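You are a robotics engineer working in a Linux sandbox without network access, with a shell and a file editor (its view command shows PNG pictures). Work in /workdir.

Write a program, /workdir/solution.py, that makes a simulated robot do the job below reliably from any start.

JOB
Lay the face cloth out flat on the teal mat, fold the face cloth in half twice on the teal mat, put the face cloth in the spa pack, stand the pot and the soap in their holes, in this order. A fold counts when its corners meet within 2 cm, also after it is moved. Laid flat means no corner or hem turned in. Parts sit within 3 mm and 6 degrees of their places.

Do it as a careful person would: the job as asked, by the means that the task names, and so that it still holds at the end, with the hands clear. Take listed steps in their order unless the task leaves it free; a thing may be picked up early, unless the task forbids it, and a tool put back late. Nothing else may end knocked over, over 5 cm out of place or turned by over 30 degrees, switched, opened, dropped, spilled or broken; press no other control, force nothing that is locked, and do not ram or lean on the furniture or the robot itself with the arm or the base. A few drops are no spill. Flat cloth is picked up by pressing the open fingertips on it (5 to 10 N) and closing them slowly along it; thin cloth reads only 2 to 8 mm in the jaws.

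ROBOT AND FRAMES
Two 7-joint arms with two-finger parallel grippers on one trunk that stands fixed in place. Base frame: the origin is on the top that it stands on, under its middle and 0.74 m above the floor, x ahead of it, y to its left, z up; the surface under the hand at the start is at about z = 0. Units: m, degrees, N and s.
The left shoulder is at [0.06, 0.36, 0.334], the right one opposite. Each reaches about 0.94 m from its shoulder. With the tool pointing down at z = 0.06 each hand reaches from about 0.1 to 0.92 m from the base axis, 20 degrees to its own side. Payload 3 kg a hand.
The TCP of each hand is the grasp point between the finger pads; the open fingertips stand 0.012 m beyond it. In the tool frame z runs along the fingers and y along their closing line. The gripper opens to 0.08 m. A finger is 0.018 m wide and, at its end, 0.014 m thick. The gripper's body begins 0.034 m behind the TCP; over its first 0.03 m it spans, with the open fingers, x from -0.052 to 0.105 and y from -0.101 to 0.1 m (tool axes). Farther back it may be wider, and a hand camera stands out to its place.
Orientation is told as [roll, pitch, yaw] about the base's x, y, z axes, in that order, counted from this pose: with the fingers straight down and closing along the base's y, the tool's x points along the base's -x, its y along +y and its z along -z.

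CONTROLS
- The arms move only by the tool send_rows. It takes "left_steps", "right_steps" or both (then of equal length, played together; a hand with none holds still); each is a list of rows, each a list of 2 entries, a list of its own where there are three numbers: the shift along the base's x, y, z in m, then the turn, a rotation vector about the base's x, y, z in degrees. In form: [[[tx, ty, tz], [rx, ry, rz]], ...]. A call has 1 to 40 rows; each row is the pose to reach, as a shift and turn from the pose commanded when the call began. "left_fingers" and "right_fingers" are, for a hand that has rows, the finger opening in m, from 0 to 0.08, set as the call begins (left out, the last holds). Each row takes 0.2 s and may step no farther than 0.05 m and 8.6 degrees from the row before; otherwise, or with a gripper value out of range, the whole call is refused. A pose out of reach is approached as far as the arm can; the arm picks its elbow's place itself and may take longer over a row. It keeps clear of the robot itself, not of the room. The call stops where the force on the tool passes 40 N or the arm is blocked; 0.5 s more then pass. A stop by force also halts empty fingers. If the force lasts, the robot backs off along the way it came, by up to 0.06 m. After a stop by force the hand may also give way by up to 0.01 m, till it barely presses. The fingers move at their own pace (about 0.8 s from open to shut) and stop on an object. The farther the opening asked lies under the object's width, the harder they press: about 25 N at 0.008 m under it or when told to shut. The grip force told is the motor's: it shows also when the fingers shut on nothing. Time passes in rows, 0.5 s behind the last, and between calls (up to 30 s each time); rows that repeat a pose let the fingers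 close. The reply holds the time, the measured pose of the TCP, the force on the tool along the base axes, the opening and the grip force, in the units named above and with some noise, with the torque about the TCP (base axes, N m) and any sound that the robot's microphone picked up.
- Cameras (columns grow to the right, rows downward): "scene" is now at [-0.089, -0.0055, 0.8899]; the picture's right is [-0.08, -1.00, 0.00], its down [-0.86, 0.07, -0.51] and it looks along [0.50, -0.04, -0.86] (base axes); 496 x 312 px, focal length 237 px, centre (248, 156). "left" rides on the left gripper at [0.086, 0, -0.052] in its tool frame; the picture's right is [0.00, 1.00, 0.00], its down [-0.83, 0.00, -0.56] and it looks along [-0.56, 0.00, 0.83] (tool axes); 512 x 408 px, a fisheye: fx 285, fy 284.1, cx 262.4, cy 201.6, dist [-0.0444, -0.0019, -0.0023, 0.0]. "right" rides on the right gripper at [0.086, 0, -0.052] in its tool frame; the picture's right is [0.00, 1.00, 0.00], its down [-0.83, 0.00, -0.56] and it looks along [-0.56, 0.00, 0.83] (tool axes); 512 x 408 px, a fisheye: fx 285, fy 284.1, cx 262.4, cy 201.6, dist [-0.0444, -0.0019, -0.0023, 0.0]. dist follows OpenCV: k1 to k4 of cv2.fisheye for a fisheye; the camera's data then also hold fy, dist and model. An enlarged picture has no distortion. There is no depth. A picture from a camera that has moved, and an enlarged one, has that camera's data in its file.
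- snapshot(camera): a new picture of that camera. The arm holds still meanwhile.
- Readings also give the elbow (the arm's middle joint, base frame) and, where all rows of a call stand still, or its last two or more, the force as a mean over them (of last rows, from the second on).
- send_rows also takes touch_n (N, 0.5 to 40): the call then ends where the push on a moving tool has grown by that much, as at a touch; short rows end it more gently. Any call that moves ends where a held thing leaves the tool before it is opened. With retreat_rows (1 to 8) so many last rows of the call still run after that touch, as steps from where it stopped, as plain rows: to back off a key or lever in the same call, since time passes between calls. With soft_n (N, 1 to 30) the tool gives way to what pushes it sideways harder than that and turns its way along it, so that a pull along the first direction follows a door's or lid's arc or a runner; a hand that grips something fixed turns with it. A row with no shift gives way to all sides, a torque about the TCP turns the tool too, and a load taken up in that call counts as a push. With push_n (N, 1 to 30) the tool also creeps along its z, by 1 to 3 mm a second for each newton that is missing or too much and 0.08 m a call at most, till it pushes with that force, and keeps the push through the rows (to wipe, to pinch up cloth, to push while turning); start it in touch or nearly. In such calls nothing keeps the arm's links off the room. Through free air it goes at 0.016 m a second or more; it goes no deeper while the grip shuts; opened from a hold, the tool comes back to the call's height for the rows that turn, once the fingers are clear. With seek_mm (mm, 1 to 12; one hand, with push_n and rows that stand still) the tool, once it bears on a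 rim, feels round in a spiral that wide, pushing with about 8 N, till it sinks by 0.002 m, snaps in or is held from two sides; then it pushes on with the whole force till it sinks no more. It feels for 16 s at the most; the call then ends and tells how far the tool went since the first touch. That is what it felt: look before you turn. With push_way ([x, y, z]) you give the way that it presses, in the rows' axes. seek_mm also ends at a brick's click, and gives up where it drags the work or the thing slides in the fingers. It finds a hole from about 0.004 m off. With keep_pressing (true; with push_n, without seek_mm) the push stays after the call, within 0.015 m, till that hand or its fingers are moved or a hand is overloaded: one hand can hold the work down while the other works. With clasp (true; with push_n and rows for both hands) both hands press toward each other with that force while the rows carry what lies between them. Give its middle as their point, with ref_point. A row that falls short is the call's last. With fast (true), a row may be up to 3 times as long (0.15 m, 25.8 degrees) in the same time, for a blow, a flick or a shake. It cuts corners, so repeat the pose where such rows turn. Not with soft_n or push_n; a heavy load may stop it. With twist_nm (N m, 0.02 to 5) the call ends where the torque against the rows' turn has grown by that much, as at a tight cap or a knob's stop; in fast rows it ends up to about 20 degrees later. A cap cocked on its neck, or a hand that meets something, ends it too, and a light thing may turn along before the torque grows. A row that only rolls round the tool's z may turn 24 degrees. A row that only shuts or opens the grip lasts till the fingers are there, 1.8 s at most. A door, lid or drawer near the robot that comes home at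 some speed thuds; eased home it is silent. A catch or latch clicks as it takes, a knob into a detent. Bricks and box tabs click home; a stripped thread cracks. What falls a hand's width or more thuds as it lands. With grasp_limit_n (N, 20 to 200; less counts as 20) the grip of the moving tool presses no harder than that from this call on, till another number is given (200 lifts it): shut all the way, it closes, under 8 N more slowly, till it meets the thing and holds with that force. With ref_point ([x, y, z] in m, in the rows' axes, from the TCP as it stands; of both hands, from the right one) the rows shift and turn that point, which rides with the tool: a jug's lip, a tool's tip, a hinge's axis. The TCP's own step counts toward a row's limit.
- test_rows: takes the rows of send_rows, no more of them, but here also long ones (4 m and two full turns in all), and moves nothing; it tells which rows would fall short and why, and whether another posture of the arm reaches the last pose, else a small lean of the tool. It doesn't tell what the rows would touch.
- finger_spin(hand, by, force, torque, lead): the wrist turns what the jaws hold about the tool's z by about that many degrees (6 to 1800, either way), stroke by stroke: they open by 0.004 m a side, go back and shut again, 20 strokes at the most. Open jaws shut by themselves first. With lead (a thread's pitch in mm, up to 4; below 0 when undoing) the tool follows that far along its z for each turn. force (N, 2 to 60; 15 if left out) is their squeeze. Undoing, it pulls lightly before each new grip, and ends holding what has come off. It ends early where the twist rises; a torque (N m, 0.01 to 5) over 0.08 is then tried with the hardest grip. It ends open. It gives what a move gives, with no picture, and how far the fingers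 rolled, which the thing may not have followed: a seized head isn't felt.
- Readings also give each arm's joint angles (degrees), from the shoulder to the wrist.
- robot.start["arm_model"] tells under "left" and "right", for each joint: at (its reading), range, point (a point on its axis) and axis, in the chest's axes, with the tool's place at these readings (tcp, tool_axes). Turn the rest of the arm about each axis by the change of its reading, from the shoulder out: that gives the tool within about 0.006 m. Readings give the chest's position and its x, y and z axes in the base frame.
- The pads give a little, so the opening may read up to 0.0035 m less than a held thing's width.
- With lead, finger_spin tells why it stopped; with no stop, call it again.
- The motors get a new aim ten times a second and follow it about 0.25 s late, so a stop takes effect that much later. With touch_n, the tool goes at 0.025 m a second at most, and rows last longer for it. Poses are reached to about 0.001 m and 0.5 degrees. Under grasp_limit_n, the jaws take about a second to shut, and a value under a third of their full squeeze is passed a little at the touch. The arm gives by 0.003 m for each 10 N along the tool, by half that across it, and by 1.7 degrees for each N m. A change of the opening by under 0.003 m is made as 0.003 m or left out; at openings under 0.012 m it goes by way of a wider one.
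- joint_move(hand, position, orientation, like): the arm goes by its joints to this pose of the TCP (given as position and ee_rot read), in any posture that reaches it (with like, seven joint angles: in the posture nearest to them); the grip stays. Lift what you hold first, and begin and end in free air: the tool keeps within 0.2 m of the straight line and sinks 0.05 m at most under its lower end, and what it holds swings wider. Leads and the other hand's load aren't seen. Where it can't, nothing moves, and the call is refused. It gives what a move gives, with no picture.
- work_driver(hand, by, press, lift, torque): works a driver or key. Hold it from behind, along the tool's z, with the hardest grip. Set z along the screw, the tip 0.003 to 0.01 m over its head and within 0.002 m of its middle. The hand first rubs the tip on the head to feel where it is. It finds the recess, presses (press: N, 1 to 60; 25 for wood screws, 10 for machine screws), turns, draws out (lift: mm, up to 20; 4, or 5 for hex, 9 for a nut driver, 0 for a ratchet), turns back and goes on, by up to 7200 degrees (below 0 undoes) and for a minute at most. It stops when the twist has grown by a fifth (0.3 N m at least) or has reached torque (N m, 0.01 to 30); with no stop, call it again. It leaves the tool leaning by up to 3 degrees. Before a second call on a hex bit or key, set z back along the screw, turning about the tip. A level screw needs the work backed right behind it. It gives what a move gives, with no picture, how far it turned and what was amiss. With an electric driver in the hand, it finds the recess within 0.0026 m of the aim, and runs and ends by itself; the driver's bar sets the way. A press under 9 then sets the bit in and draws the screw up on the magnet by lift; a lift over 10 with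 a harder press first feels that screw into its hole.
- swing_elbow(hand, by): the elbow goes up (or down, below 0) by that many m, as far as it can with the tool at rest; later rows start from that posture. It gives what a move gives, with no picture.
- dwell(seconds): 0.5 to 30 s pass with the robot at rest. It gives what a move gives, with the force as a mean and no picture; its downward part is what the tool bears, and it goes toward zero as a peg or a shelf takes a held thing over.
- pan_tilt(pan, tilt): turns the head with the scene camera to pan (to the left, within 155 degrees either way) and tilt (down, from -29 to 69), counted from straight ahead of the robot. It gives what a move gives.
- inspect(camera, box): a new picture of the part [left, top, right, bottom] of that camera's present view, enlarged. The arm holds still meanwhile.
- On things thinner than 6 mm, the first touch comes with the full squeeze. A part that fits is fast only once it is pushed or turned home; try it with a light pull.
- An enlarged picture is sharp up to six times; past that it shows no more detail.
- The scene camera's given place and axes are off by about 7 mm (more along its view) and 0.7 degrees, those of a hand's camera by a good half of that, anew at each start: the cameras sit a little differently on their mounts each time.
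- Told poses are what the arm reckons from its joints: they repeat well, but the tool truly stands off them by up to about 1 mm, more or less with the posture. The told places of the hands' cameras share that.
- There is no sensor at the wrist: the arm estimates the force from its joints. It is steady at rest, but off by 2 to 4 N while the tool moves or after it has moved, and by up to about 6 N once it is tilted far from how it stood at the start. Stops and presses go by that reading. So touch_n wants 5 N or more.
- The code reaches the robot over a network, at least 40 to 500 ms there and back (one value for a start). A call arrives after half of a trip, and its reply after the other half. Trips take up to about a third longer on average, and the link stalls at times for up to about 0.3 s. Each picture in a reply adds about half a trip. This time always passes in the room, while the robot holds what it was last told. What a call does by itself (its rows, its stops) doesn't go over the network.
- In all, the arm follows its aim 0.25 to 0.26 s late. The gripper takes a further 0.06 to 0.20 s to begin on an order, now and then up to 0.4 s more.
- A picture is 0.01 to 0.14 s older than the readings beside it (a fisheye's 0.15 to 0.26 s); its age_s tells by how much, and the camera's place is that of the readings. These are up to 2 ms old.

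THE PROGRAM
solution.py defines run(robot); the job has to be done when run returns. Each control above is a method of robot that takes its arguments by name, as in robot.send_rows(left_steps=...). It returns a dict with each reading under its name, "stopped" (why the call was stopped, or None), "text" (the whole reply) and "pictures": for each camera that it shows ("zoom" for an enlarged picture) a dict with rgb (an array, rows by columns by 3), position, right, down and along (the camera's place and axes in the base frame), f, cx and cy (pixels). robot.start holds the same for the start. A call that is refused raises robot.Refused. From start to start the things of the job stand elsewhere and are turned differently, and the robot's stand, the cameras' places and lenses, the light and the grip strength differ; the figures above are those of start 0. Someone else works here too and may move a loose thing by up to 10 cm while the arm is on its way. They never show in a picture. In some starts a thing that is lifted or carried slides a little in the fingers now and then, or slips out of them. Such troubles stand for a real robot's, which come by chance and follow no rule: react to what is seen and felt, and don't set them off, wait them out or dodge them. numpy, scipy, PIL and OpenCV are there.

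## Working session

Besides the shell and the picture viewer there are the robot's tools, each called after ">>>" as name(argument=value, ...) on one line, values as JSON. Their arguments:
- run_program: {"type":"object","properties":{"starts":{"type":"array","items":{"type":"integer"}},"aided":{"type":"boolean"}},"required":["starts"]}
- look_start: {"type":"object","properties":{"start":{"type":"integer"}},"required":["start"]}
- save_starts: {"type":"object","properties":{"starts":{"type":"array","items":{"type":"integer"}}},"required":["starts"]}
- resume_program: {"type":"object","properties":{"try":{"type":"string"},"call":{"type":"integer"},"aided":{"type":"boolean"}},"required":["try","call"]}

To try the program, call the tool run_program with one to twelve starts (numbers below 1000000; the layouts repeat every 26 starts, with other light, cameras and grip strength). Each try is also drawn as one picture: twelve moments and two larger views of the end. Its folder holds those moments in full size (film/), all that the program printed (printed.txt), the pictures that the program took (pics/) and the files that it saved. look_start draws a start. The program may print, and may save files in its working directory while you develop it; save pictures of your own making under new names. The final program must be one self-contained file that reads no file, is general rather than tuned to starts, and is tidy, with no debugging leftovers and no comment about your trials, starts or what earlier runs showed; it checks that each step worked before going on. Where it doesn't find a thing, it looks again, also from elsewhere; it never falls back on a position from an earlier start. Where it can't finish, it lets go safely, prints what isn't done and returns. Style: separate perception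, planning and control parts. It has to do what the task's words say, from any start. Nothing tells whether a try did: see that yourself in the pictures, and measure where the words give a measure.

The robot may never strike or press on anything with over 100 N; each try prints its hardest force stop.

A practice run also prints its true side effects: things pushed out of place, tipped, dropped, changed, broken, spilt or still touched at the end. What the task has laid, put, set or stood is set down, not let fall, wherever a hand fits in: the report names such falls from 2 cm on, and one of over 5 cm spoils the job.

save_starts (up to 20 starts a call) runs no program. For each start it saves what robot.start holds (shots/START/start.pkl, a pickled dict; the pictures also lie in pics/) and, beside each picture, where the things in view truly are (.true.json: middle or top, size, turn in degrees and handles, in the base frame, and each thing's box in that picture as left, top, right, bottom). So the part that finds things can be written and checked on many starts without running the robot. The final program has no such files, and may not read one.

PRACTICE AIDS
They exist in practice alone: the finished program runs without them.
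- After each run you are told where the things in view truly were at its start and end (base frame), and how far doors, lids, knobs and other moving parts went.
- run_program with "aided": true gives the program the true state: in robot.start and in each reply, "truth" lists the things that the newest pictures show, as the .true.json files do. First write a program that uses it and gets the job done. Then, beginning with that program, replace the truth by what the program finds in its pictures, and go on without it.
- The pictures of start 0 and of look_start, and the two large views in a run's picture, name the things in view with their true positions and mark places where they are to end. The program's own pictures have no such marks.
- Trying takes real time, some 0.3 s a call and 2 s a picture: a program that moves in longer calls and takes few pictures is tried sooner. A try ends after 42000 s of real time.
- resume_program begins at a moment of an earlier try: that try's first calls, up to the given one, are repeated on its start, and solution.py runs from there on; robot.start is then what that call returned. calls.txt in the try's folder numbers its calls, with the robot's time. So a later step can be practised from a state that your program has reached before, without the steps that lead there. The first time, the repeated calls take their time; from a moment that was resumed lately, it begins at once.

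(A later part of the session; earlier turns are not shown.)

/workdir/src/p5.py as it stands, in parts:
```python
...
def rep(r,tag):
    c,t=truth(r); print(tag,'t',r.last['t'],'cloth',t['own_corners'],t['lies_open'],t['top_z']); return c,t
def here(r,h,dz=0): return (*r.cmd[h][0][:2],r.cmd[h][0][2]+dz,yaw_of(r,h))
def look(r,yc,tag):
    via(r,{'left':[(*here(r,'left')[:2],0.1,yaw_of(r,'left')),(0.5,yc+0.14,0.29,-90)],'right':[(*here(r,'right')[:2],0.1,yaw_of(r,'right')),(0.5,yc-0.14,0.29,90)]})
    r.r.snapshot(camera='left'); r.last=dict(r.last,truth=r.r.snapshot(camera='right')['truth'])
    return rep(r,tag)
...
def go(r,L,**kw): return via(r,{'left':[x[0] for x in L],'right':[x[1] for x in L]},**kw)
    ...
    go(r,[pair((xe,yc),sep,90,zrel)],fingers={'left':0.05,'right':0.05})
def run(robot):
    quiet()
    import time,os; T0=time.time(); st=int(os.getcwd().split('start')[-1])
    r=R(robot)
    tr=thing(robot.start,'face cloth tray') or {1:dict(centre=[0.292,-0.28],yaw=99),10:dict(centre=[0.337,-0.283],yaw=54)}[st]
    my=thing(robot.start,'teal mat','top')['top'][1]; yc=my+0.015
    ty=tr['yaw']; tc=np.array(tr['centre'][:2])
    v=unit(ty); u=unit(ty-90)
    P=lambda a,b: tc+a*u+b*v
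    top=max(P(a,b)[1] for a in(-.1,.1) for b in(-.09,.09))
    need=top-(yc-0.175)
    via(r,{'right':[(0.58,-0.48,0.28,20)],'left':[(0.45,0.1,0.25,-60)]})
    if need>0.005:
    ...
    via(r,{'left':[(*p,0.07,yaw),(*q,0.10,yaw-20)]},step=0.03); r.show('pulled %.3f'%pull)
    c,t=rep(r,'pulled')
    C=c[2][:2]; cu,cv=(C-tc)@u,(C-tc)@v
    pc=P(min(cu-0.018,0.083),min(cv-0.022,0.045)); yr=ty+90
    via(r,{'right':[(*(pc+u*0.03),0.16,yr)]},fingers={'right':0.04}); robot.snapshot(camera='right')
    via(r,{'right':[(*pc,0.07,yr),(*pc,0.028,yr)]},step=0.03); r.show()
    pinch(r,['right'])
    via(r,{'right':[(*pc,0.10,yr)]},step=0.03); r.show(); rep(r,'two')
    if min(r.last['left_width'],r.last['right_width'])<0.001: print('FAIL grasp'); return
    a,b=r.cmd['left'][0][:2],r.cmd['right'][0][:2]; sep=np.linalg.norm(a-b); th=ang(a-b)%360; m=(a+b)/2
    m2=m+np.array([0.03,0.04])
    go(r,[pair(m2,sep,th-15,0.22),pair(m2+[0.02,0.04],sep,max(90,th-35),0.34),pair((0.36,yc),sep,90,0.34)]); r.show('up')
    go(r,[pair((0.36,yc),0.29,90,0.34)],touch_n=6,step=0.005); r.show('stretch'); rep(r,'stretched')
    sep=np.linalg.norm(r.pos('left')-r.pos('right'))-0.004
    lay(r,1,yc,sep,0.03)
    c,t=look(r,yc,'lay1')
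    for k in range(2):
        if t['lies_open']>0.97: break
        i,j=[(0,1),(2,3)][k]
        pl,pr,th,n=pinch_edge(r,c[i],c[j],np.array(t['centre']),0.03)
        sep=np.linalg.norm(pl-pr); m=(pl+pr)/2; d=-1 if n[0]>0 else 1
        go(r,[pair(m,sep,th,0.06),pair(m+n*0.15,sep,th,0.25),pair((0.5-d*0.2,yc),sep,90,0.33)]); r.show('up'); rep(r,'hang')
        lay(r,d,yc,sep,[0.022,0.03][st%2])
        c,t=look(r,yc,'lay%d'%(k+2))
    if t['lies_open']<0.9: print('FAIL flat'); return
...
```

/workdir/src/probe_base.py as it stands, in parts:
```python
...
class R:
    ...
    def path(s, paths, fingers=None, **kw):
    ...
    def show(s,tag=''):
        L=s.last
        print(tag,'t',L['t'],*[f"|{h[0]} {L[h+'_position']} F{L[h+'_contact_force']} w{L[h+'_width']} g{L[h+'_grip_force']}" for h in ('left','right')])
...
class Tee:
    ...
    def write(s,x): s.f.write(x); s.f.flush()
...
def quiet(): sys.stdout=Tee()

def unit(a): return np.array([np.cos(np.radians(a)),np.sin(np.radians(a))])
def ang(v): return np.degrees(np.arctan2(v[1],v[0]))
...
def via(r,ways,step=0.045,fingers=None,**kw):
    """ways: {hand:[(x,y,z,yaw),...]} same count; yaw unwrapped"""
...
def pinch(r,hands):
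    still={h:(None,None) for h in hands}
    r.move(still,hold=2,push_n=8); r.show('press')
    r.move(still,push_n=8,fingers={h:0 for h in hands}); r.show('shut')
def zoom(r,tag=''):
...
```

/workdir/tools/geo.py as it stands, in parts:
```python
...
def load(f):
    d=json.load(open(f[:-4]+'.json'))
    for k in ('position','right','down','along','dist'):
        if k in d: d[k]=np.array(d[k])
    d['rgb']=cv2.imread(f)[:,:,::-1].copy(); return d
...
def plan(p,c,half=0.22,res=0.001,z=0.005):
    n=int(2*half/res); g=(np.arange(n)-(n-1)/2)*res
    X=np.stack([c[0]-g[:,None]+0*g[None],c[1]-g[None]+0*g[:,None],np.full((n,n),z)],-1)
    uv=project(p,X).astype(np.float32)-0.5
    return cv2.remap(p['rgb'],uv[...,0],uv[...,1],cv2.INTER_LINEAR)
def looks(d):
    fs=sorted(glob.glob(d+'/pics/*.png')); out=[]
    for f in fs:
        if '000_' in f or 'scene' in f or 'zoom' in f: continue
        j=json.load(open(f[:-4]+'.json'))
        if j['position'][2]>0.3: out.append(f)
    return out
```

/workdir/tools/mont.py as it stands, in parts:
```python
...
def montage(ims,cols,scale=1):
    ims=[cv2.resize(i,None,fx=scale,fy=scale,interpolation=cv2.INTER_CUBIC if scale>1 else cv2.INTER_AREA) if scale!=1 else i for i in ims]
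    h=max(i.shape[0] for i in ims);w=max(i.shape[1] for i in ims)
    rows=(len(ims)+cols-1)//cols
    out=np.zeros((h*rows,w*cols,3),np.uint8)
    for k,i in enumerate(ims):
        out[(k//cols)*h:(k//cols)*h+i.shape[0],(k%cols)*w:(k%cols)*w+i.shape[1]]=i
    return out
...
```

```bash
cd /workdir; cat tools/geo.py tools/mont.py tools/last.sh; cat shots/0/pics/000_scene.true.json 2>/dev/null | head -150; ls shots/0 shots/0/pics
```

```text
import json,cv2,numpy as np,glob,os
def load(f):
    d=json.load(open(f[:-4]+'.json'))
    for k in ('position','right','down','along','dist'):
        if k in d: d[k]=np.array(d[k])
    d['rgb']=cv2.imread(f)[:,:,::-1].copy(); return d
def project(p,X):
    d=np.asarray(X,float)-p['position']
    x,y,z=d@p['right'],d@p['down'],d@p['along']
    if p.get('model')=='fisheye':
        r=np.hypot(x,y)+1e-12; t=np.arctan2(r,z); k=p['dist']
        td=t*(1+k[0]*t**2+k[1]*t**4+k[2]*t**6+k[3]*t**8)
        return np.stack([p['cx']+p['f']*td*x/r,p['cy']+p['fy']*td*y/r],-1)
    return np.stack([p['cx']+p['f']*x/z,p['cy']+p['f']*y/z],-1)
def plan(p,c,half=0.22,res=0.001,z=0.005):
    n=int(2*half/res); g=(np.arange(n)-(n-1)/2)*res
    X=np.stack([c[0]-g[:,None]+0*g[None],c[1]-g[None]+0*g[:,None],np.full((n,n),z)],-1)
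    uv=project(p,X).astype(np.float32)-0.5
    return cv2.remap(p['rgb'],uv[...,0],uv[...,1],cv2.INTER_LINEAR)
def looks(d):
    fs=sorted(glob.glob(d+'/pics/*.png')); out=[]
    for f in fs:
        if '000_' in f or 'scene' in f or 'zoom' in f: continue
        j=json.load(open(f[:-4]+'.json'))
        if j['position'][2]>0.3: out.append(f)
    return out
import sys,cv2,numpy as np
def montage(ims,cols,scale=1):
    ims=[cv2.resize(i,None,fx=scale,fy=scale,interpolation=cv2.INTER_CUBIC if scale>1 else cv2.INTER_AREA) if scale!=1 else i for i in ims]
    h=max(i.shape[0] for i in ims);w=max(i.shape[1] for i in ims)
    rows=(len(ims)+cols-1)//cols
    out=np.zeros((h*rows,w*cols,3),np.uint8)
    for k,i in enumerate(ims):
        out[(k//cols)*h:(k//cols)*h+i.shape[0],(k%cols)*w:(k%cols)*w+i.shape[1]]=i
    return out
if __name__=='__main__':
    out,cols,scale=sys.argv[1],int(sys.argv[2]),float(sys.argv[3])
    ims=[]
    for f in sys.argv[4:]:
        im=cv2.imread(f)
        cv2.putText(im,'/'.join(f.split('/')[-3::2])[-30:],(3,12),0,0.4,(0,255,255),1)
        ims.append(im)
    cv2.imwrite(out,montage(ims,cols,scale))
#!/bin/bash
cd /workdir; date; D=${1:-$(ls -d runs/* | tail -1)}; echo $D; tail -1 $D/calls.txt
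python3 tools/mont.py view/m.png ${COLS:-4} ${SC:-0.75} $(ls $D/pics/*.png | grep -v 000_)
{"time_s": 0.0, "things": [{"name": "face cloth", "centre": [0.298, -0.378, 0.018], "corners": [[0.349, -0.494, 0.007], [0.415, -0.358, 0.007], [0.242, -0.256, 0.011], [0.174, -0.421, 0.016]], "top_z": 0.048, "own_corners": [[0.174, -0.421, 0.016], [0.349, -0.494, 0.007], [0.415, -0.358, 0.007], [0.242, -0.256, 0.011]], "lies_open": 0.4, "box": [305, 150, 354, 195]}, {"name": "teal mat", "top": [0.5, -0.11, 0.0], "size": [0.39, 0.39], "yaw": 90.0}, {"name": "spa pack", "top": [0.576, 0.206, 0.004], "size": [0.204, 0.206], "yaw": 85.0}, {"name": "spa pack", "centre": [0.579, 0.244, 0.018], "size": [0.29, 0.216, 0.035], "yaw": 85.0, "tilt": 0, "foot_top_z": [0.0, 0.035], "box": [142, 107, 214, 149]}, {"name": "night cream pot", "centre": [0.403, 0.186, 0.016], "size": [0.035, 0.035, 0.032], "yaw": 102.0, "tilt": 0, "foot_top_z": [0.0, 0.032], "box": [187, 155, 197, 165]}, {"name": "boxed soap", "centre": [0.375, 0.302, 0.014], "size": [0.033, 0.085, 0.027], "yaw": 14.0, "tilt": 0, "foot_top_z": [0.0, 0.027], "box": [152, 161, 175, 176]}, {"name": "face cloth tray", "centre": [0.3, -0.377, 0.02], "size": [0.19, 0.21, 0.04], "yaw": 67.0, "tilt": 0, "foot_top_z": [0.0, 0.04], "box": [302, 144, 358, 200]}]}shots/0:
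pics
start.pkl

shots/0/pics:
000_left.json
000_left.png
000_left.true.json
000_right.json
000_right.png
000_right.true.json
000_scene.json
000_scene.png
000_scene.true.json
```

View /workdir/start0/pics/000_scene.png

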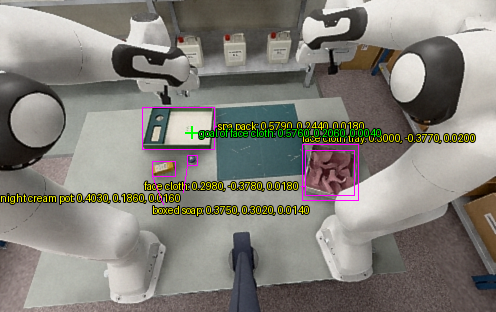

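```bash
cd /workdir; cat runs/012_start2/log.txt | cut -c1-260; ls runs/012_start2 runs/012_start2/pics runs/012_start2/film; cat runs/012_start2/printed.txt | tail -20
```

```text
pushed t 8.8 |l [0.489, -0.2374, 0.1009] F[0.5, -0.3, -2.2] w0.0801 g0.0 |r [0.5808, -0.4789, 0.2804] F[0.8, -0.2, 1.1] w0.0801 g0.0
tray {'name': 'face cloth tray', 'centre': [0.416, -0.276, 0.02], 'size': [0.19, 0.21, 0.04], 'yaw': 64.0, 'tilt': 0, 'foot_top_z': [0.0, 0.04]} need 0.06872857884583272 -> {'name': 'face cloth tray', 'centre': [0.407, -0.324, 0.02], 'size': [0.19, 0.21, 0.04]
 t 12.3 |l [0.355, -0.2415, 0.0268] F[0.8, -0.6, -1.0] w0.0304 g0.1 |r [0.5809, -0.4789, 0.2804] F[0.8, -0.2, 1.1] w0.0801 g0.1
press t 13.5 |l [0.355, -0.2415, 0.0204] F[-1.3, 5.5, 8.7] w0.0304 g0.1 |r [0.5808, -0.4789, 0.2805] F[0.8, 0.0, 1.0] w0.0801 g0.0
shut t 15.7 |l [0.3554, -0.2432, 0.0207] F[-1.0, -0.1, 7.9] w0.0046 g25.5 |r [0.5808, -0.4789, 0.2804] F[0.7, -0.2, 1.1] w0.0801 g0.1
pulled 0.095 t 17.6 |l [0.3472, -0.1444, 0.0949] F[1.7, 1.2, -2.0] w0.0042 g26.4 |r [0.5809, -0.4787, 0.2804] F[0.5, -0.2, 0.7] w0.0801 g0.0
pulled t 17.6 cloth [[0.285, -0.348, 0.007], [0.45, -0.447, 0.007], [0.524, -0.314, 0.007], [0.337, -0.128, 0.053]] 0.48 0.094
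 t 24.0 |l [0.3471, -0.1446, 0.0947] F[1.6, 1.4, -2.0] w0.0042 g26.0 |r [0.4983, -0.3252, 0.0283] F[0.6, -0.6, 1.3] w0.0399 g0.1
press t 25.2 |l [0.3471, -0.1447, 0.0947] F[1.6, 1.3, -1.9] w0.0042 g25.9 |r [0.4979, -0.3254, 0.0243] F[1.6, -0.3, 2.6] w0.0399 g0.0
shut t 30.8 |l [0.347, -0.1447, 0.0947] F[1.7, 1.3, -1.9] w0.0042 g25.8 |r [0.4988, -0.3258, 0.0229] F[-1.1, -0.3, 8.0] w0.007 g7.9
 t 31.9 |l [0.347, -0.1447, 0.0947] F[1.6, 1.3, -1.9] w0.0042 g26.1 |r [0.4975, -0.3253, 0.0977] F[-0.1, 0.5, -0.5] w0.0066 g7.1
two t 31.9 cloth [[0.285, -0.348, 0.007], [0.451, -0.447, 0.007], [0.519, -0.329, 0.062], [0.337, -0.129, 0.054]] 0.46 0.098
up t 35.9 |l [0.3598, 0.0727, 0.3394] F[0.8, 0.9, -0.7] w0.0042 g26.1 |r [0.3598, -0.1625, 0.3369] F[1.0, 0.2, -0.2] w0.0059 g6.0
   TXT stopped in row 6 (right hand): the force on the tool changed by as much as was asked; the commanded pose now lies on the row's line, as far along as the tool go
stretch t 37.8 |l [0.3599, 0.0946, 0.3398] F[3.6, 1.8, -1.1] w0.0042 g26.1 |r [0.3603, -0.1858, 0.3379] F[0.4, 1.4, 0.4] w0.0053 g3.5
stretched t 37.8 cloth [[0.375, 0.107, 0.083], [0.369, -0.185, 0.101], [0.385, -0.18, 0.307], [0.364, 0.113, 0.299]] 0.12 0.34
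laid t 43.5 |l [0.6043, 0.0931, 0.0301] F[1.5, 0.0, -1.6] w0.0042 g26.1 |r [0.6042, -0.183, 0.0293] F[0.0, 0.7, 0.9] w0.0053 g2.8
held t 43.5 cloth [[0.364, 0.118, 0.003], [0.374, -0.181, 0.003], [0.623, -0.162, 0.003], [0.599, 0.116, 0.003]] 0.83 0.03
lay1 t 46.9 cloth [[0.364, 0.118, 0.003], [0.374, -0.181, 0.003], [0.624, -0.161, 0.003], [0.598, 0.116, 0.006]] 0.85 0.028
down t 49.4 |l [0.3912, 0.1032, 0.0172] F[2.5, 1.2, 0.2] w0.0301 g0.1 |r [0.3995, -0.1631, 0.0168] F[0.2, -0.2, 3.8] w0.0304 g0.0
press t 50.6 |l [0.3911, 0.1031, 0.0158] F[0.9, 2.3, 4.9] w0.0301 g0.0 |r [0.3994, -0.1634, 0.0162] F[-0.6, 1.6, 5.7] w0.0304 g0.0
shut t 53.3 |l [0.3921, 0.1027, 0.0158] F[2.3, 0.3, 7.6] w0.0032 g26.4 |r [0.3998, -0.1629, 0.0163] F[0.6, 1.0, 9.2] w0.0077 g23.1
up t 56.1 |l [0.6996, 0.0894, 0.3256] F[0.0, -1.8, -2.2] w0.0024 g25.7 |r [0.6995, -0.1794, 0.3278] F[0.5, 2.4, -0.4] w0.0032 g26.0
hang t 56.1 cloth [[0.7, 0.101, 0.293], [0.685, -0.195, 0.308], [0.76, -0.197, 0.064], [0.75, 0.102, 0.069]] 0.26 0.325
laid t 60.5 |l [0.3944, 0.0895, 0.0186] F[2.3, -1.1, 0.1] w0.0024 g25.7 |r [0.3951, -0.1787, 0.0231] F[3.8, 1.9, 9.6] w0.0032 g26.7
held t 60.5 cloth [[0.395, 0.094, 0.002], [0.381, -0.197, 0.005], [0.653, -0.21, 0.003], [0.662, 0.091, 0.003]] 0.96 0.019
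lay2 t 65.4 cloth [[0.375, 0.105, 0.003], [0.36, -0.191, 0.003], [0.653, -0.21, 0.003], [0.662, 0.091, 0.003]] 1.0 0.013
down t 68.8 |l [0.389, 0.075, 0.0164] F[1.7, 2.3, 3.0] w0.035 g0.1 |r [0.6447, 0.0626, 0.0169] F[-1.5, -0.5, 5.5] w0.0347 g0.0
press t 70.0 |l [0.389, 0.075, 0.016] F[2.0, 1.8, 7.9] w0.035 g0.1 |r [0.6447, 0.0626, 0.0167] F[-2.0, -0.6, 7.4] w0.0347 g0.0
shut t 75.5 |l [0.3894, 0.0739, 0.0166] F[2.7, -1.3, 6.3] w0.0066 g6.9 |r [0.6455, 0.0623, 0.0168] F[-0.7, -1.5, 7.9] w0.0059 g6.3
folded t 78.9 |l [0.38, -0.1526, 0.0285] F[4.0, 0.3, -1.3] w0.0056 g4.3 |r [0.6347, -0.1683, 0.0278] F[-0.2, 3.3, 2.6] w0.0046 g26.0
held t 78.9 cloth [[0.365, -0.135, 0.011], [0.359, -0.18, 0.003], [0.658, -0.196, 0.003], [0.653, -0.155, 0.012]] 0.49 0.026
target [ 0.36  -0.191  0.003] [ 0.653 -0.21   0.003]
fold1 t 83.9 cloth [[0.364, -0.193, 0.029], [0.361, -0.18, 0.005], [0.661, -0.178, 0.003], [0.653, -0.202, 0.005]] 0.51 0.029
real 612.9214563369751
runs/012_start2:
calls.txt
film
film.png
log.txt
pics
printed.txt
solution.py

runs/012_start2/film:
00_0s.png
01_6s.png
02_18s.png
03_24s.png
04_31s.png
05_36s.png
06_49s.png
07_56s.png
08_63s.png
09_69s.png
10_84s.png
11_84s.png

runs/012_start2/pics:
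000_left.json
000_left.png
000_right.json
000_right.png
000_scene.json
000_scene.png
005_left.json
005_left.png
013_right.json
013_right.png
028_left.json
028_left.png
029_right.json
029_right.png
041_left.json
041_left.png
042_right.json
042_right.png
049_left.json
049_left.png
053_left.json
053_left.png
054_right.json
054_right.png
```

```bash
cd /workdir; cat > tools/plans.py <<'E'
import sys; sys.path.insert(0,'tools')
from geo import *
from mont import montage
out=sys.argv[1]; cols=int(sys.argv[2]); ims=[]
for d in sys.argv[3:]:
    L=[f for f in looks(d) if 'right' in f]
    for f in L[-cols:]:
        p=load(f); im=plan(p,(0.5,p['position'][1]+0.05),0.21,0.0012)[:,:,::-1].copy()
        cv2.putText(im,d.split('_')[-1]+' '+f.split('/')[-1][:3],(3,12),0,0.45,(0,255,255),1); ims.append(im)
    while len(ims)%cols: ims.append(np.zeros((10,10,3),np.uint8))
cv2.imwrite(out,montage(ims,cols))
E
python3 tools/plans.py view/m.png 4 runs/012_start{2,5,11,12}
```

```text
(no output)
```

View /workdir/view/m.png

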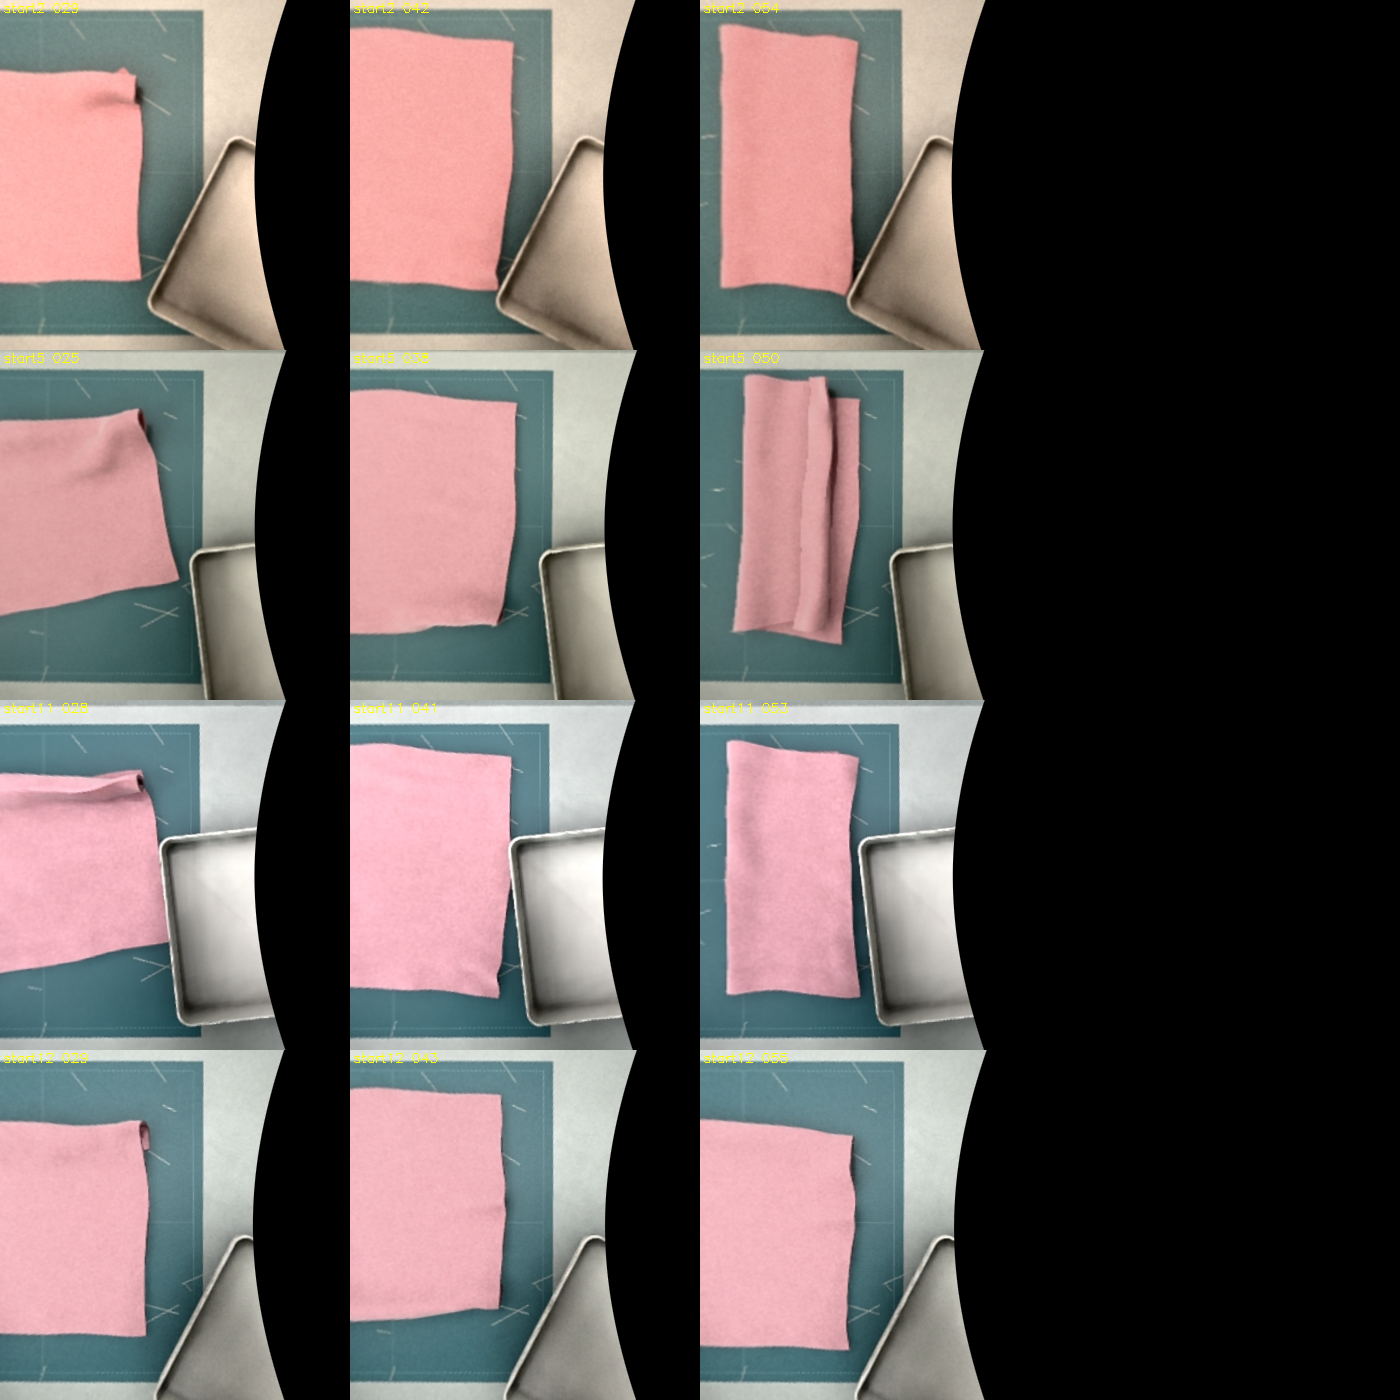

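```bash
cd /workdir; python3 - <<'E'
s=open('src/p5.py').read()
head=s[:s.index('def run(robot):')]
body=s[s.index('def run(robot):'):s.index("    for k in range(2):")]
body=body.replace('def run(robot):\n    quiet()\n','def first(robot,r,st):\n').replace("    import time,os; T0=time.time(); st=int(os.getcwd().split('start')[-1])\n    r=R(robot)\n",'').replace('}[st]','}[st%26]').replace("print('FAIL grasp'); return","raise RuntimeError('FAIL grasp')")
open('src/first.py','w').write(head+body+"    return yc,c,t\n")
E
cat > src/p6.py <<'E'
VAR=[ # kind, over, w, end
 ('A',0.012,0.03,'back'),('A',0.012,0.03,'high'),('A',0.005,0.03,'mid'),('A',0.005,0.04,'back'),
 ('A',-0.003,0.035,'mid'),('A',-0.003,0.025,'mid'),('A',0.002,0.022,'high'),('B',0.010,0.03,'mid'),
 ('B',0.004,0.04,'mid'),('C',0.012,0.03,'mid'),('D',0.012,0.03,'mid'),('A',-0.008,0.045,'back')]
def pairk(c,sep,th,z,dy):
    e=unit(th); return (*(np.array(c)+e*sep/2),z,th-180+dy),(*(np.array(c)-e*sep/2),z,th-dy)
def pinch_var(r,a,b,cen,V):
    kind,over,w,_=V
    a=a[:2];b=b[:2]
    if a[1]<b[1]: a,b=b,a
    e=(a-b)/np.linalg.norm(a-b); n=np.array([e[1],-e[0]])
    if n@(cen[:2]-a)<0: n=-n
    th=ang(e); s=np.sign(n[0])
    if kind=='A': side,inn,dy=0.014,over+w/2,0
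    if kind=='B': side,inn,dy=0.008+w/2,over,90
    if kind=='C': side=inn=(over+w/2)*0.707+0.004; dy=-45*s
    if kind=='D': side=inn=0.022; dy=45*s
    pl=a-e*side+n*inn; pr=b+e*side+n*inn
    sep=np.linalg.norm(pl-pr); m=(pl+pr)/2
    go(r,[pairk(m,sep,th,z,dy) for z in(0.07,0.035,0.017)],fingers={'left':w,'right':w})
    pinch(r,['left','right'])
    return m,sep,th,n,dy,inn
def sides(c): return np.round([np.linalg.norm(c[i,:2]-c[(i+1)%4,:2]) for i in range(4)],3)
def run(robot):
    quiet()
    import time,os; T0=time.time(); st=int(os.getcwd().split('start')[-1])
    r=R(robot); V=VAR[STARTS.index(st)]; print('VAR',V)
    yc,c,t=first(robot,r,st)
    for k in range(2):
        i,j=[(0,1),(2,3)][k]
        m,sep,th,n,dy,inn=pinch_var(r,c[i],c[j],np.array(t['centre']),V)
        d=-1 if n[0]>0 else 1
        P=lambda x,z: pairk((x,yc),sep,90,z,dy)
        xe=0.5+d*(0.15-inn-0.012)
        go(r,[pairk(m,sep,th,0.06,dy),pairk(m+n*0.15,sep,th,0.25,dy),P(xe-d*0.31,0.33)]); r.show('up'); rep(r,'hang'); robot.snapshot(camera='right')
        L=[P(xe-d*0.30,0.29),P(xe-d*0.05,0.065)]
        L+={'back':[P(xe+d*0.012,0.048),P(xe+d*0.008,0.036),P(xe-d*0.008,0.022)],'high':[P(xe,0.052)],'mid':[P(xe,0.048),P(xe,0.034)]}[V[3]]
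        go(r,L,step=0.035); r.show('laid'); rep(r,'held'); robot.snapshot(camera='right')
        go(r,[L[-1]],fingers={'left':0.05,'right':0.05}); robot.snapshot(camera='right')
        c,t=look(r,yc,'lay%d'%(k+2)); print('RES lay',V,t['lies_open'],t['top_z'],sides(c))
    m,sep,th,n,dy,inn=pinch_var(r,c[0],c[1],np.array(t['centre']),V)
    tgt=(c[2][:2]+c[3][:2])/2; e=tgt-n*(inn+0.02)
    L=[pairk(m+(e-m)*f,sep,th,z,dy) for f,z in[(0.03,0.04),(0.25,0.09),(0.5,0.11),(0.75,0.09),(0.95,0.055),(1,0.04)]]
    go(r,L,step=0.025); r.show('folded'); rep(r,'held'); print('target',c[2],c[3])
    robot.snapshot(camera='right')
    go(r,[L[-1]],fingers={'left':0.05,'right':0.05}); robot.snapshot(camera='right')
    c,t=look(r,yc,'fold1'); print('RES fold',V,t['lies_open'],t['top_z'],np.round(c[0]-c[3],3),np.round(c[1]-c[2],3))
    # fold 2: right end onto left end
    cen=np.array(t['centre'][:2]); R_=(c[1,:2]+c[2,:2])/2; L_=(c[0,:2]+c[3,:2])/2
    n=(L_-R_)/np.linalg.norm(L_-R_); q=np.array([n[1],-n[0]])
    off=q*((cen-R_)@q)
    over,w=[(0.012,0.04),(0.004,0.04),(-0.004,0.045),(0.012,0.055)][STARTS.index(st)%4]
    inn=over+w/2; p=R_+off+n*inn; yaw=ang(n)-90
    via(r,{'left':[(0.45,0.3,0.29,-60)]})
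    via(r,{'right':[(*p,z,yaw) for z in(0.08,0.04,0.022)]},fingers={'right':w}); pinch(r,['right'])
    e=L_+off-n*(inn+0.02)
    L=[(*(p+(e-p)*f),z,yaw) for f,z in[(0.03,0.045),(0.25,0.095),(0.5,0.115),(0.75,0.10),(0.95,0.065),(1,0.05)]]
    via(r,{'right':L[:3]},step=0.025); r.show('mid'); zoom(r,'mid')
    via(r,{'right':L[3:]},step=0.025); r.show('folded2'); zoom(r,'held')
    via(r,{'right':[L[-1]]},fingers={'right':0.06})
    via(r,{'right':[here(r,'right',0.06)]})
    c,t=look(r,yc,'fold2'); print('RES fold2',over,w,t['lies_open'],t['top_z'],np.round(c-c.mean(0),3).tolist())
    print('real',time.time()-T0)
STARTS=[2,28,54,80,5,31,57,83,12,38,11,37]
E
cat src/probe_base.py src/first.py src/p6.py > solution.py; python3 -m py_compile solution.py
```

```text
(no output)
```

>>> run_program(starts=[2,28,54,80,5,31,57,83,12,38,11,37], aided=true)

```text
start 2: the program ran to its end; ended at 118 s after 69 calls; force stops 0; side effects: spa tray was pushed out of place; picture: runs/013_start2/film.png
truly, at the start (base frame, m): face cloth middle [0.415, -0.277, 0.018], its own corners [[0.288, -0.312, 0.016], [0.457, -0.397, 0.007], [0.533, -0.265, 0.007], [0.367, -0.152, 0.011]], 40% lying open; teal mat top [0.5, -0.06, 0.0], turned 90.0 degrees; spa pack top [0.545, 0.489, 0.004], turned -81.0 degrees; spa pack middle [0.551, 0.451, 0.018], turned -81.0 degrees; night cream pot middle [0.418, 0.243, 0.016], turned 101.0 degrees; boxed soap middle [0.347, 0.32, 0.014], turned -52.0 degrees; face cloth tray middle [0.416, -0.276, 0.02], turned 64.0 degrees
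truly, at the end (base frame, m): face cloth middle [0.595, 0.025, 0.015], its own corners [[0.675, 0.083, 0.013], [0.668, 0.052, 0.048], [0.681, 0.044, 0.041], [0.665, 0.094, 0.003]], 25% lying open; teal mat top [0.5, -0.06, 0.0], turned 90.0 degrees; spa pack top [0.545, 0.489, 0.004], turned -81.0 degrees; spa pack middle [0.551, 0.451, 0.018], turned -81.0 degrees; night cream pot middle [0.418, 0.243, 0.016], turned 101.0 degrees; boxed soap middle [0.347, 0.32, 0.014], turned -52.0 degrees; face cloth tray middle [0.409, -0.326, 0.02], turned 63.0 degrees

start 28: the program ran to its end; ended at 122 s after 69 calls; force stops 0; side effects: spa tray was pushed out of place; picture: runs/013_start28/film.png
truly, at the start (base frame, m): face cloth middle [0.415, -0.277, 0.018], its own corners [[0.288, -0.312, 0.016], [0.457, -0.396, 0.007], [0.533, -0.265, 0.007], [0.367, -0.152, 0.011]], 40% lying open; teal mat top [0.5, -0.06, 0.0], turned 90.0 degrees; spa pack top [0.544, 0.489, 0.004], turned -81.0 degrees; spa pack middle [0.551, 0.452, 0.018], turned -81.0 degrees; night cream pot middle [0.418, 0.243, 0.016], turned 101.0 degrees; boxed soap middle [0.347, 0.32, 0.014], turned -52.0 degrees; face cloth tray middle [0.416, -0.276, 0.02], turned 64.0 degrees
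truly, at the end (base frame, m): face cloth middle [0.59, 0.033, 0.013], its own corners [[0.677, 0.085, 0.003], [0.67, 0.127, 0.004], [0.657, 0.078, 0.02], [0.646, 0.092, 0.003]], 30% lying open; teal mat top [0.5, -0.06, 0.0], turned 90.0 degrees; spa pack top [0.544, 0.489, 0.004], turned -81.0 degrees; spa pack middle [0.551, 0.452, 0.018], turned -81.0 degrees; night cream pot middle [0.418, 0.243, 0.016], turned 101.0 degrees; boxed soap middle [0.347, 0.32, 0.014], turned -52.0 degrees; face cloth tray middle [0.406, -0.326, 0.02], turned 63.0 degrees

start 54: the program ran to its end; ended at 130 s after 69 calls; force stops 1, the hardest at 105 N; side effects: spa tray was pushed out of place; picture: runs/013_start54/film.png
truly, at the start (base frame, m): face cloth middle [0.415, -0.277, 0.018], its own corners [[0.288, -0.312, 0.016], [0.457, -0.397, 0.007], [0.533, -0.265, 0.007], [0.367, -0.152, 0.011]], 40% lying open; teal mat top [0.5, -0.06, 0.0], turned 90.0 degrees; spa pack top [0.545, 0.489, 0.004], turned -81.0 degrees; spa pack middle [0.551, 0.451, 0.018], turned -81.0 degrees; night cream pot middle [0.418, 0.243, 0.016], turned 101.0 degrees; boxed soap middle [0.347, 0.32, 0.014], turned -52.0 degrees; face cloth tray middle [0.416, -0.276, 0.02], turned 64.0 degrees
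truly, at the end (base frame, m): face cloth middle [0.421, -0.127, 0.02], its own corners [[0.369, 0.016, 0.003], [0.409, -0.225, 0.04], [0.552, -0.124, 0.014], [0.394, -0.217, 0.01]], 34% lying open; teal mat top [0.5, -0.06, 0.0], turned 90.0 degrees; spa pack top [0.545, 0.489, 0.004], turned -81.0 degrees; spa pack middle [0.551, 0.451, 0.018], turned -81.0 degrees; night cream pot middle [0.418, 0.243, 0.016], turned 101.0 degrees; boxed soap middle [0.347, 0.32, 0.014], turned -52.0 degrees; face cloth tray middle [0.404, -0.33, 0.02], turned 64.0 degrees

start 80: the program ran to its end; ended at 114 s after 69 calls; force stops 0; side effects: spa tray was pushed out of place; picture: runs/013_start80/film.png
truly, at the start (base frame, m): face cloth middle [0.415, -0.277, 0.018], its own corners [[0.288, -0.312, 0.016], [0.457, -0.396, 0.007], [0.533, -0.265, 0.007], [0.367, -0.152, 0.011]], 40% lying open; teal mat top [0.5, -0.06, 0.0], turned 90.0 degrees; spa pack top [0.544, 0.489, 0.004], turned -81.0 degrees; spa pack middle [0.551, 0.452, 0.018], turned -81.0 degrees; night cream pot middle [0.418, 0.243, 0.016], turned 101.0 degrees; boxed soap middle [0.347, 0.32, 0.014], turned -52.0 degrees; face cloth tray middle [0.416, -0.276, 0.02], turned 64.0 degrees
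truly, at the end (base frame, m): face cloth middle [0.588, 0.025, 0.016], its own corners [[0.668, 0.084, 0.012], [0.659, 0.083, 0.053], [0.657, 0.065, 0.048], [0.646, 0.092, 0.003]], 23% lying open; teal mat top [0.5, -0.06, 0.0], turned 90.0 degrees; spa pack top [0.544, 0.489, 0.004], turned -81.0 degrees; spa pack middle [0.551, 0.452, 0.018], turned -81.0 degrees; night cream pot middle [0.418, 0.243, 0.016], turned 101.0 degrees; boxed soap middle [0.347, 0.32, 0.014], turned -52.0 degrees; face cloth tray middle [0.406, -0.325, 0.02], turned 63.0 degrees

start 5: the program ran to its end; ended at 116 s after 66 calls; force stops 0; side effects: none; picture: runs/013_start5/film.png
truly, at the start (base frame, m): face cloth middle [0.379, -0.3, 0.018], its own corners [[0.293, -0.4, 0.016], [0.481, -0.376, 0.007], [0.471, -0.225, 0.007], [0.27, -0.223, 0.011]], 39% lying open; teal mat top [0.5, -0.01, 0.0], turned 90.0 degrees; spa pack top [0.577, 0.413, 0.004], turned -99.0 degrees; spa pack middle [0.571, 0.375, 0.018], turned -99.0 degrees; night cream pot middle [0.387, 0.277, 0.016], turned 86.0 degrees; boxed soap middle [0.338, 0.359, 0.014], turned -166.0 degrees; face cloth tray middle [0.38, -0.299, 0.02], turned 97.0 degrees
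truly, at the end (base frame, m): face cloth middle [0.586, 0.049, 0.013], its own corners [[0.66, 0.143, 0.017], [0.64, 0.105, 0.051], [0.688, -0.029, 0.004], [0.644, 0.142, 0.003]], 35% lying open; teal mat top [0.5, -0.01, 0.0], turned 90.0 degrees; spa pack top [0.577, 0.413, 0.004], turned -99.0 degrees; spa pack middle [0.571, 0.375, 0.018], turned -99.0 degrees; night cream pot middle [0.387, 0.277, 0.016], turned 86.0 degrees; boxed soap middle [0.338, 0.359, 0.014], turned -166.0 degrees; face cloth tray middle [0.38, -0.299, 0.02], turned 97.0 degrees

start 31: the program ran to its end; ended at 112 s after 66 calls; force stops 0; side effects: none; picture: runs/013_start31/film.png
truly, at the start (base frame, m): face cloth middle [0.379, -0.3, 0.018], its own corners [[0.293, -0.4, 0.016], [0.481, -0.376, 0.007], [0.471, -0.225, 0.007], [0.27, -0.223, 0.011]], 39% lying open; teal mat top [0.5, -0.01, 0.0], turned 90.0 degrees; spa pack top [0.577, 0.412, 0.004], turned -99.0 degrees; spa pack middle [0.571, 0.375, 0.018], turned -99.0 degrees; night cream pot middle [0.387, 0.277, 0.016], turned 86.0 degrees; boxed soap middle [0.338, 0.359, 0.014], turned -166.0 degrees; face cloth tray middle [0.38, -0.299, 0.02], turned 97.0 degrees
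truly, at the end (base frame, m): face cloth middle [0.505, 0.067, 0.011], its own corners [[0.348, 0.146, 0.003], [0.499, 0.022, 0.022], [0.504, -0.002, 0.016], [0.639, 0.158, 0.003]], 46% lying open; teal mat top [0.5, -0.01, 0.0], turned 90.0 degrees; spa pack top [0.577, 0.412, 0.004], turned -99.0 degrees; spa pack middle [0.571, 0.375, 0.018], turned -99.0 degrees; night cream pot middle [0.387, 0.277, 0.016], turned 86.0 degrees; boxed soap middle [0.338, 0.359, 0.014], turned -166.0 degrees; face cloth tray middle [0.38, -0.299, 0.02], turned 97.0 degrees

start 57: the program ran to its end; ended at 116 s after 66 calls; force stops 0; side effects: none; picture: runs/013_start57/film.png
truly, at the start (base frame, m): face cloth middle [0.379, -0.3, 0.018], its own corners [[0.293, -0.4, 0.016], [0.481, -0.376, 0.007], [0.471, -0.225, 0.007], [0.27, -0.223, 0.011]], 39% lying open; teal mat top [0.5, -0.01, 0.0], turned 90.0 degrees; spa pack top [0.577, 0.413, 0.004], turned -99.0 degrees; spa pack middle [0.571, 0.375, 0.018], turned -99.0 degrees; night cream pot middle [0.387, 0.277, 0.016], turned 86.0 degrees; boxed soap middle [0.338, 0.359, 0.014], turned -166.0 degrees; face cloth tray middle [0.38, -0.299, 0.02], turned 97.0 degrees
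truly, at the end (base frame, m): face cloth middle [0.52, 0.048, 0.011], its own corners [[0.359, 0.103, 0.003], [0.514, 0.015, 0.016], [0.512, -0.01, 0.021], [0.575, 0.148, 0.005]], 42% lying open; teal mat top [0.5, -0.01, 0.0], turned 90.0 degrees; spa pack top [0.577, 0.413, 0.004], turned -99.0 degrees; spa pack middle [0.571, 0.375, 0.018], turned -99.0 degrees; night cream pot middle [0.387, 0.277, 0.016], turned 86.0 degrees; boxed soap middle [0.338, 0.359, 0.014], turned -166.0 degrees; face cloth tray middle [0.38, -0.299, 0.02], turned 97.0 degrees

start 83: the program ran to its end; ended at 115 s after 66 calls; force stops 4, the hardest at 60 N; side effects: none; picture: runs/013_start83/film.png
truly, at the start (base frame, m): face cloth middle [0.379, -0.3, 0.018], its own corners [[0.293, -0.4, 0.016], [0.481, -0.376, 0.007], [0.471, -0.225, 0.007], [0.27, -0.223, 0.011]], 39% lying open; teal mat top [0.5, -0.01, 0.0], turned 90.0 degrees; spa pack top [0.577, 0.412, 0.004], turned -99.0 degrees; spa pack middle [0.571, 0.375, 0.018], turned -99.0 degrees; night cream pot middle [0.387, 0.277, 0.016], turned 86.0 degrees; boxed soap middle [0.338, 0.359, 0.014], turned -166.0 degrees; face cloth tray middle [0.38, -0.299, 0.02], turned 97.0 degrees
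truly, at the end (base frame, m): face cloth middle [0.529, -0.112, 0.018], its own corners [[0.495, -0.21, 0.007], [0.414, -0.126, 0.021], [0.549, -0.209, 0.003], [0.532, -0.029, 0.003]], 30% lying open; teal mat top [0.5, -0.01, 0.0], turned 90.0 degrees; spa pack top [0.577, 0.412, 0.004], turned -99.0 degrees; spa pack middle [0.571, 0.375, 0.018], turned -99.0 degrees; night cream pot middle [0.387, 0.277, 0.016], turned 86.0 degrees; boxed soap middle [0.338, 0.359, 0.014], turned -166.0 degrees; face cloth tray middle [0.38, -0.299, 0.02], turned 97.0 degrees

start 12: the program ran to its end; ended at 134 s after 69 calls; force stops 1, the hardest at 42 N; side effects: none; picture: runs/013_start12/film.png
truly, at the start (base frame, m): face cloth middle [0.36, -0.246, 0.018], its own corners [[0.232, -0.279, 0.016], [0.4, -0.366, 0.007], [0.478, -0.236, 0.007], [0.314, -0.12, 0.011]], 40% lying open; teal mat top [0.5, -0.01, 0.0], turned 90.0 degrees; spa pack top [0.584, 0.301, 0.004], turned 94.0 degrees; spa pack middle [0.581, 0.339, 0.018], turned 94.0 degrees; night cream pot middle [0.381, 0.289, 0.016], turned 117.0 degrees; boxed soap middle [0.33, 0.363, 0.014], turned 68.0 degrees; face cloth tray middle [0.361, -0.245, 0.02], turned 63.0 degrees
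truly, at the end (base frame, m): face cloth middle [0.593, 0.103, 0.013], its own corners [[0.683, 0.164, 0.003], [0.68, 0.19, 0.003], [0.641, 0.17, 0.02], [0.64, 0.172, 0.003]], 31% lying open; teal mat top [0.5, -0.01, 0.0], turned 90.0 degrees; spa pack top [0.583, 0.31, 0.004], turned 94.0 degrees; spa pack middle [0.58, 0.348, 0.018], turned 94.0 degrees; night cream pot middle [0.381, 0.289, 0.016], turned 117.0 degrees; boxed soap middle [0.33, 0.363, 0.014], turned 68.0 degrees; face cloth tray middle [0.354, -0.282, 0.02], turned 63.0 degrees

start 38: the program ran to its end; ended at 116 s after 69 calls; force stops 0; side effects: none; picture: runs/013_start38/film.png
truly, at the start (base frame, m): face cloth middle [0.36, -0.246, 0.018], its own corners [[0.232, -0.279, 0.016], [0.4, -0.366, 0.007], [0.478, -0.236, 0.007], [0.314, -0.12, 0.011]], 40% lying open; teal mat top [0.5, -0.01, 0.0], turned 90.0 degrees; spa pack top [0.584, 0.301, 0.004], turned 94.0 degrees; spa pack middle [0.581, 0.339, 0.018], turned 94.0 degrees; night cream pot middle [0.381, 0.289, 0.016], turned 117.0 degrees; boxed soap middle [0.33, 0.363, 0.014], turned 68.0 degrees; face cloth tray middle [0.361, -0.245, 0.02], turned 63.0 degrees
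truly, at the end (base frame, m): face cloth middle [0.482, 0.087, 0.021], its own corners [[0.447, 0.213, 0.009], [0.451, 0.015, 0.005], [0.439, 0.15, 0.046], [0.614, 0.104, 0.006]], 27% lying open; teal mat top [0.5, -0.01, 0.0], turned 90.0 degrees; spa pack top [0.584, 0.301, 0.004], turned 94.0 degrees; spa pack middle [0.581, 0.339, 0.018], turned 94.0 degrees; night cream pot middle [0.381, 0.289, 0.016], turned 117.0 degrees; boxed soap middle [0.33, 0.363, 0.014], turned 68.0 degrees; face cloth tray middle [0.353, -0.28, 0.02], turned 62.0 degrees

start 11: the program ran to its end; ended at 119 s after 69 calls; force stops 0; side effects: none; picture: runs/013_start11/film.png
truly, at the start (base frame, m): face cloth middle [0.45, -0.257, 0.018], its own corners [[0.361, -0.354, 0.016], [0.55, -0.336, 0.007], [0.543, -0.184, 0.007], [0.343, -0.176, 0.011]], 40% lying open; teal mat top [0.5, -0.01, 0.0], turned 90.0 degrees; spa pack top [0.575, 0.421, 0.004], turned -86.0 degrees; spa pack middle [0.578, 0.383, 0.018], turned -86.0 degrees; night cream pot middle [0.41, 0.286, 0.016], turned 100.0 degrees; boxed soap middle [0.384, 0.374, 0.014], turned 131.0 degrees; face cloth tray middle [0.451, -0.255, 0.02], turned 96.0 degrees
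truly, at the end (base frame, m): face cloth middle [0.445, -0.117, 0.021], its own corners [[0.342, -0.069, 0.003], [0.473, -0.172, 0.005], [0.468, -0.163, 0.017], [0.458, -0.146, 0.003]], 29% lying open; teal mat top [0.5, -0.01, 0.0], turned 90.0 degrees; spa pack top [0.575, 0.421, 0.004], turned -86.0 degrees; spa pack middle [0.578, 0.383, 0.018], turned -86.0 degrees; night cream pot middle [0.41, 0.286, 0.016], turned 100.0 degrees; boxed soap middle [0.384, 0.374, 0.014], turned 131.0 degrees; face cloth tray middle [0.445, -0.313, 0.02], turned 89.0 degrees

start 37: the program ran to its end; ended at 132 s after 69 calls; force stops 0; side effects: none; picture: runs/013_start37/film.png
truly, at the start (base frame, m): face cloth middle [0.45, -0.256, 0.018], its own corners [[0.361, -0.354, 0.016], [0.55, -0.335, 0.007], [0.544, -0.184, 0.007], [0.343, -0.176, 0.011]], 40% lying open; teal mat top [0.5, -0.01, 0.0], turned 90.0 degrees; spa pack top [0.575, 0.421, 0.004], turned -86.0 degrees; spa pack middle [0.578, 0.383, 0.018], turned -86.0 degrees; night cream pot middle [0.41, 0.286, 0.016], turned 100.0 degrees; boxed soap middle [0.384, 0.374, 0.014], turned 131.0 degrees; face cloth tray middle [0.451, -0.255, 0.02], turned 96.0 degrees
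truly, at the end (base frame, m): face cloth middle [0.576, 0.082, 0.016], its own corners [[0.665, 0.134, 0.014], [0.569, 0.174, 0.015], [0.608, 0.146, 0.051], [0.561, 0.134, 0.003]], 27% lying open; teal mat top [0.5, -0.01, 0.0], turned 90.0 degrees; spa pack top [0.575, 0.421, 0.004], turned -86.0 degrees; spa pack middle [0.578, 0.383, 0.018], turned -86.0 degrees; night cream pot middle [0.41, 0.286, 0.016], turned 100.0 degrees; boxed soap middle [0.384, 0.374, 0.014], turned 131.0 degrees; face cloth tray middle [0.452, -0.267, 0.02], turned 96.0 degrees
```

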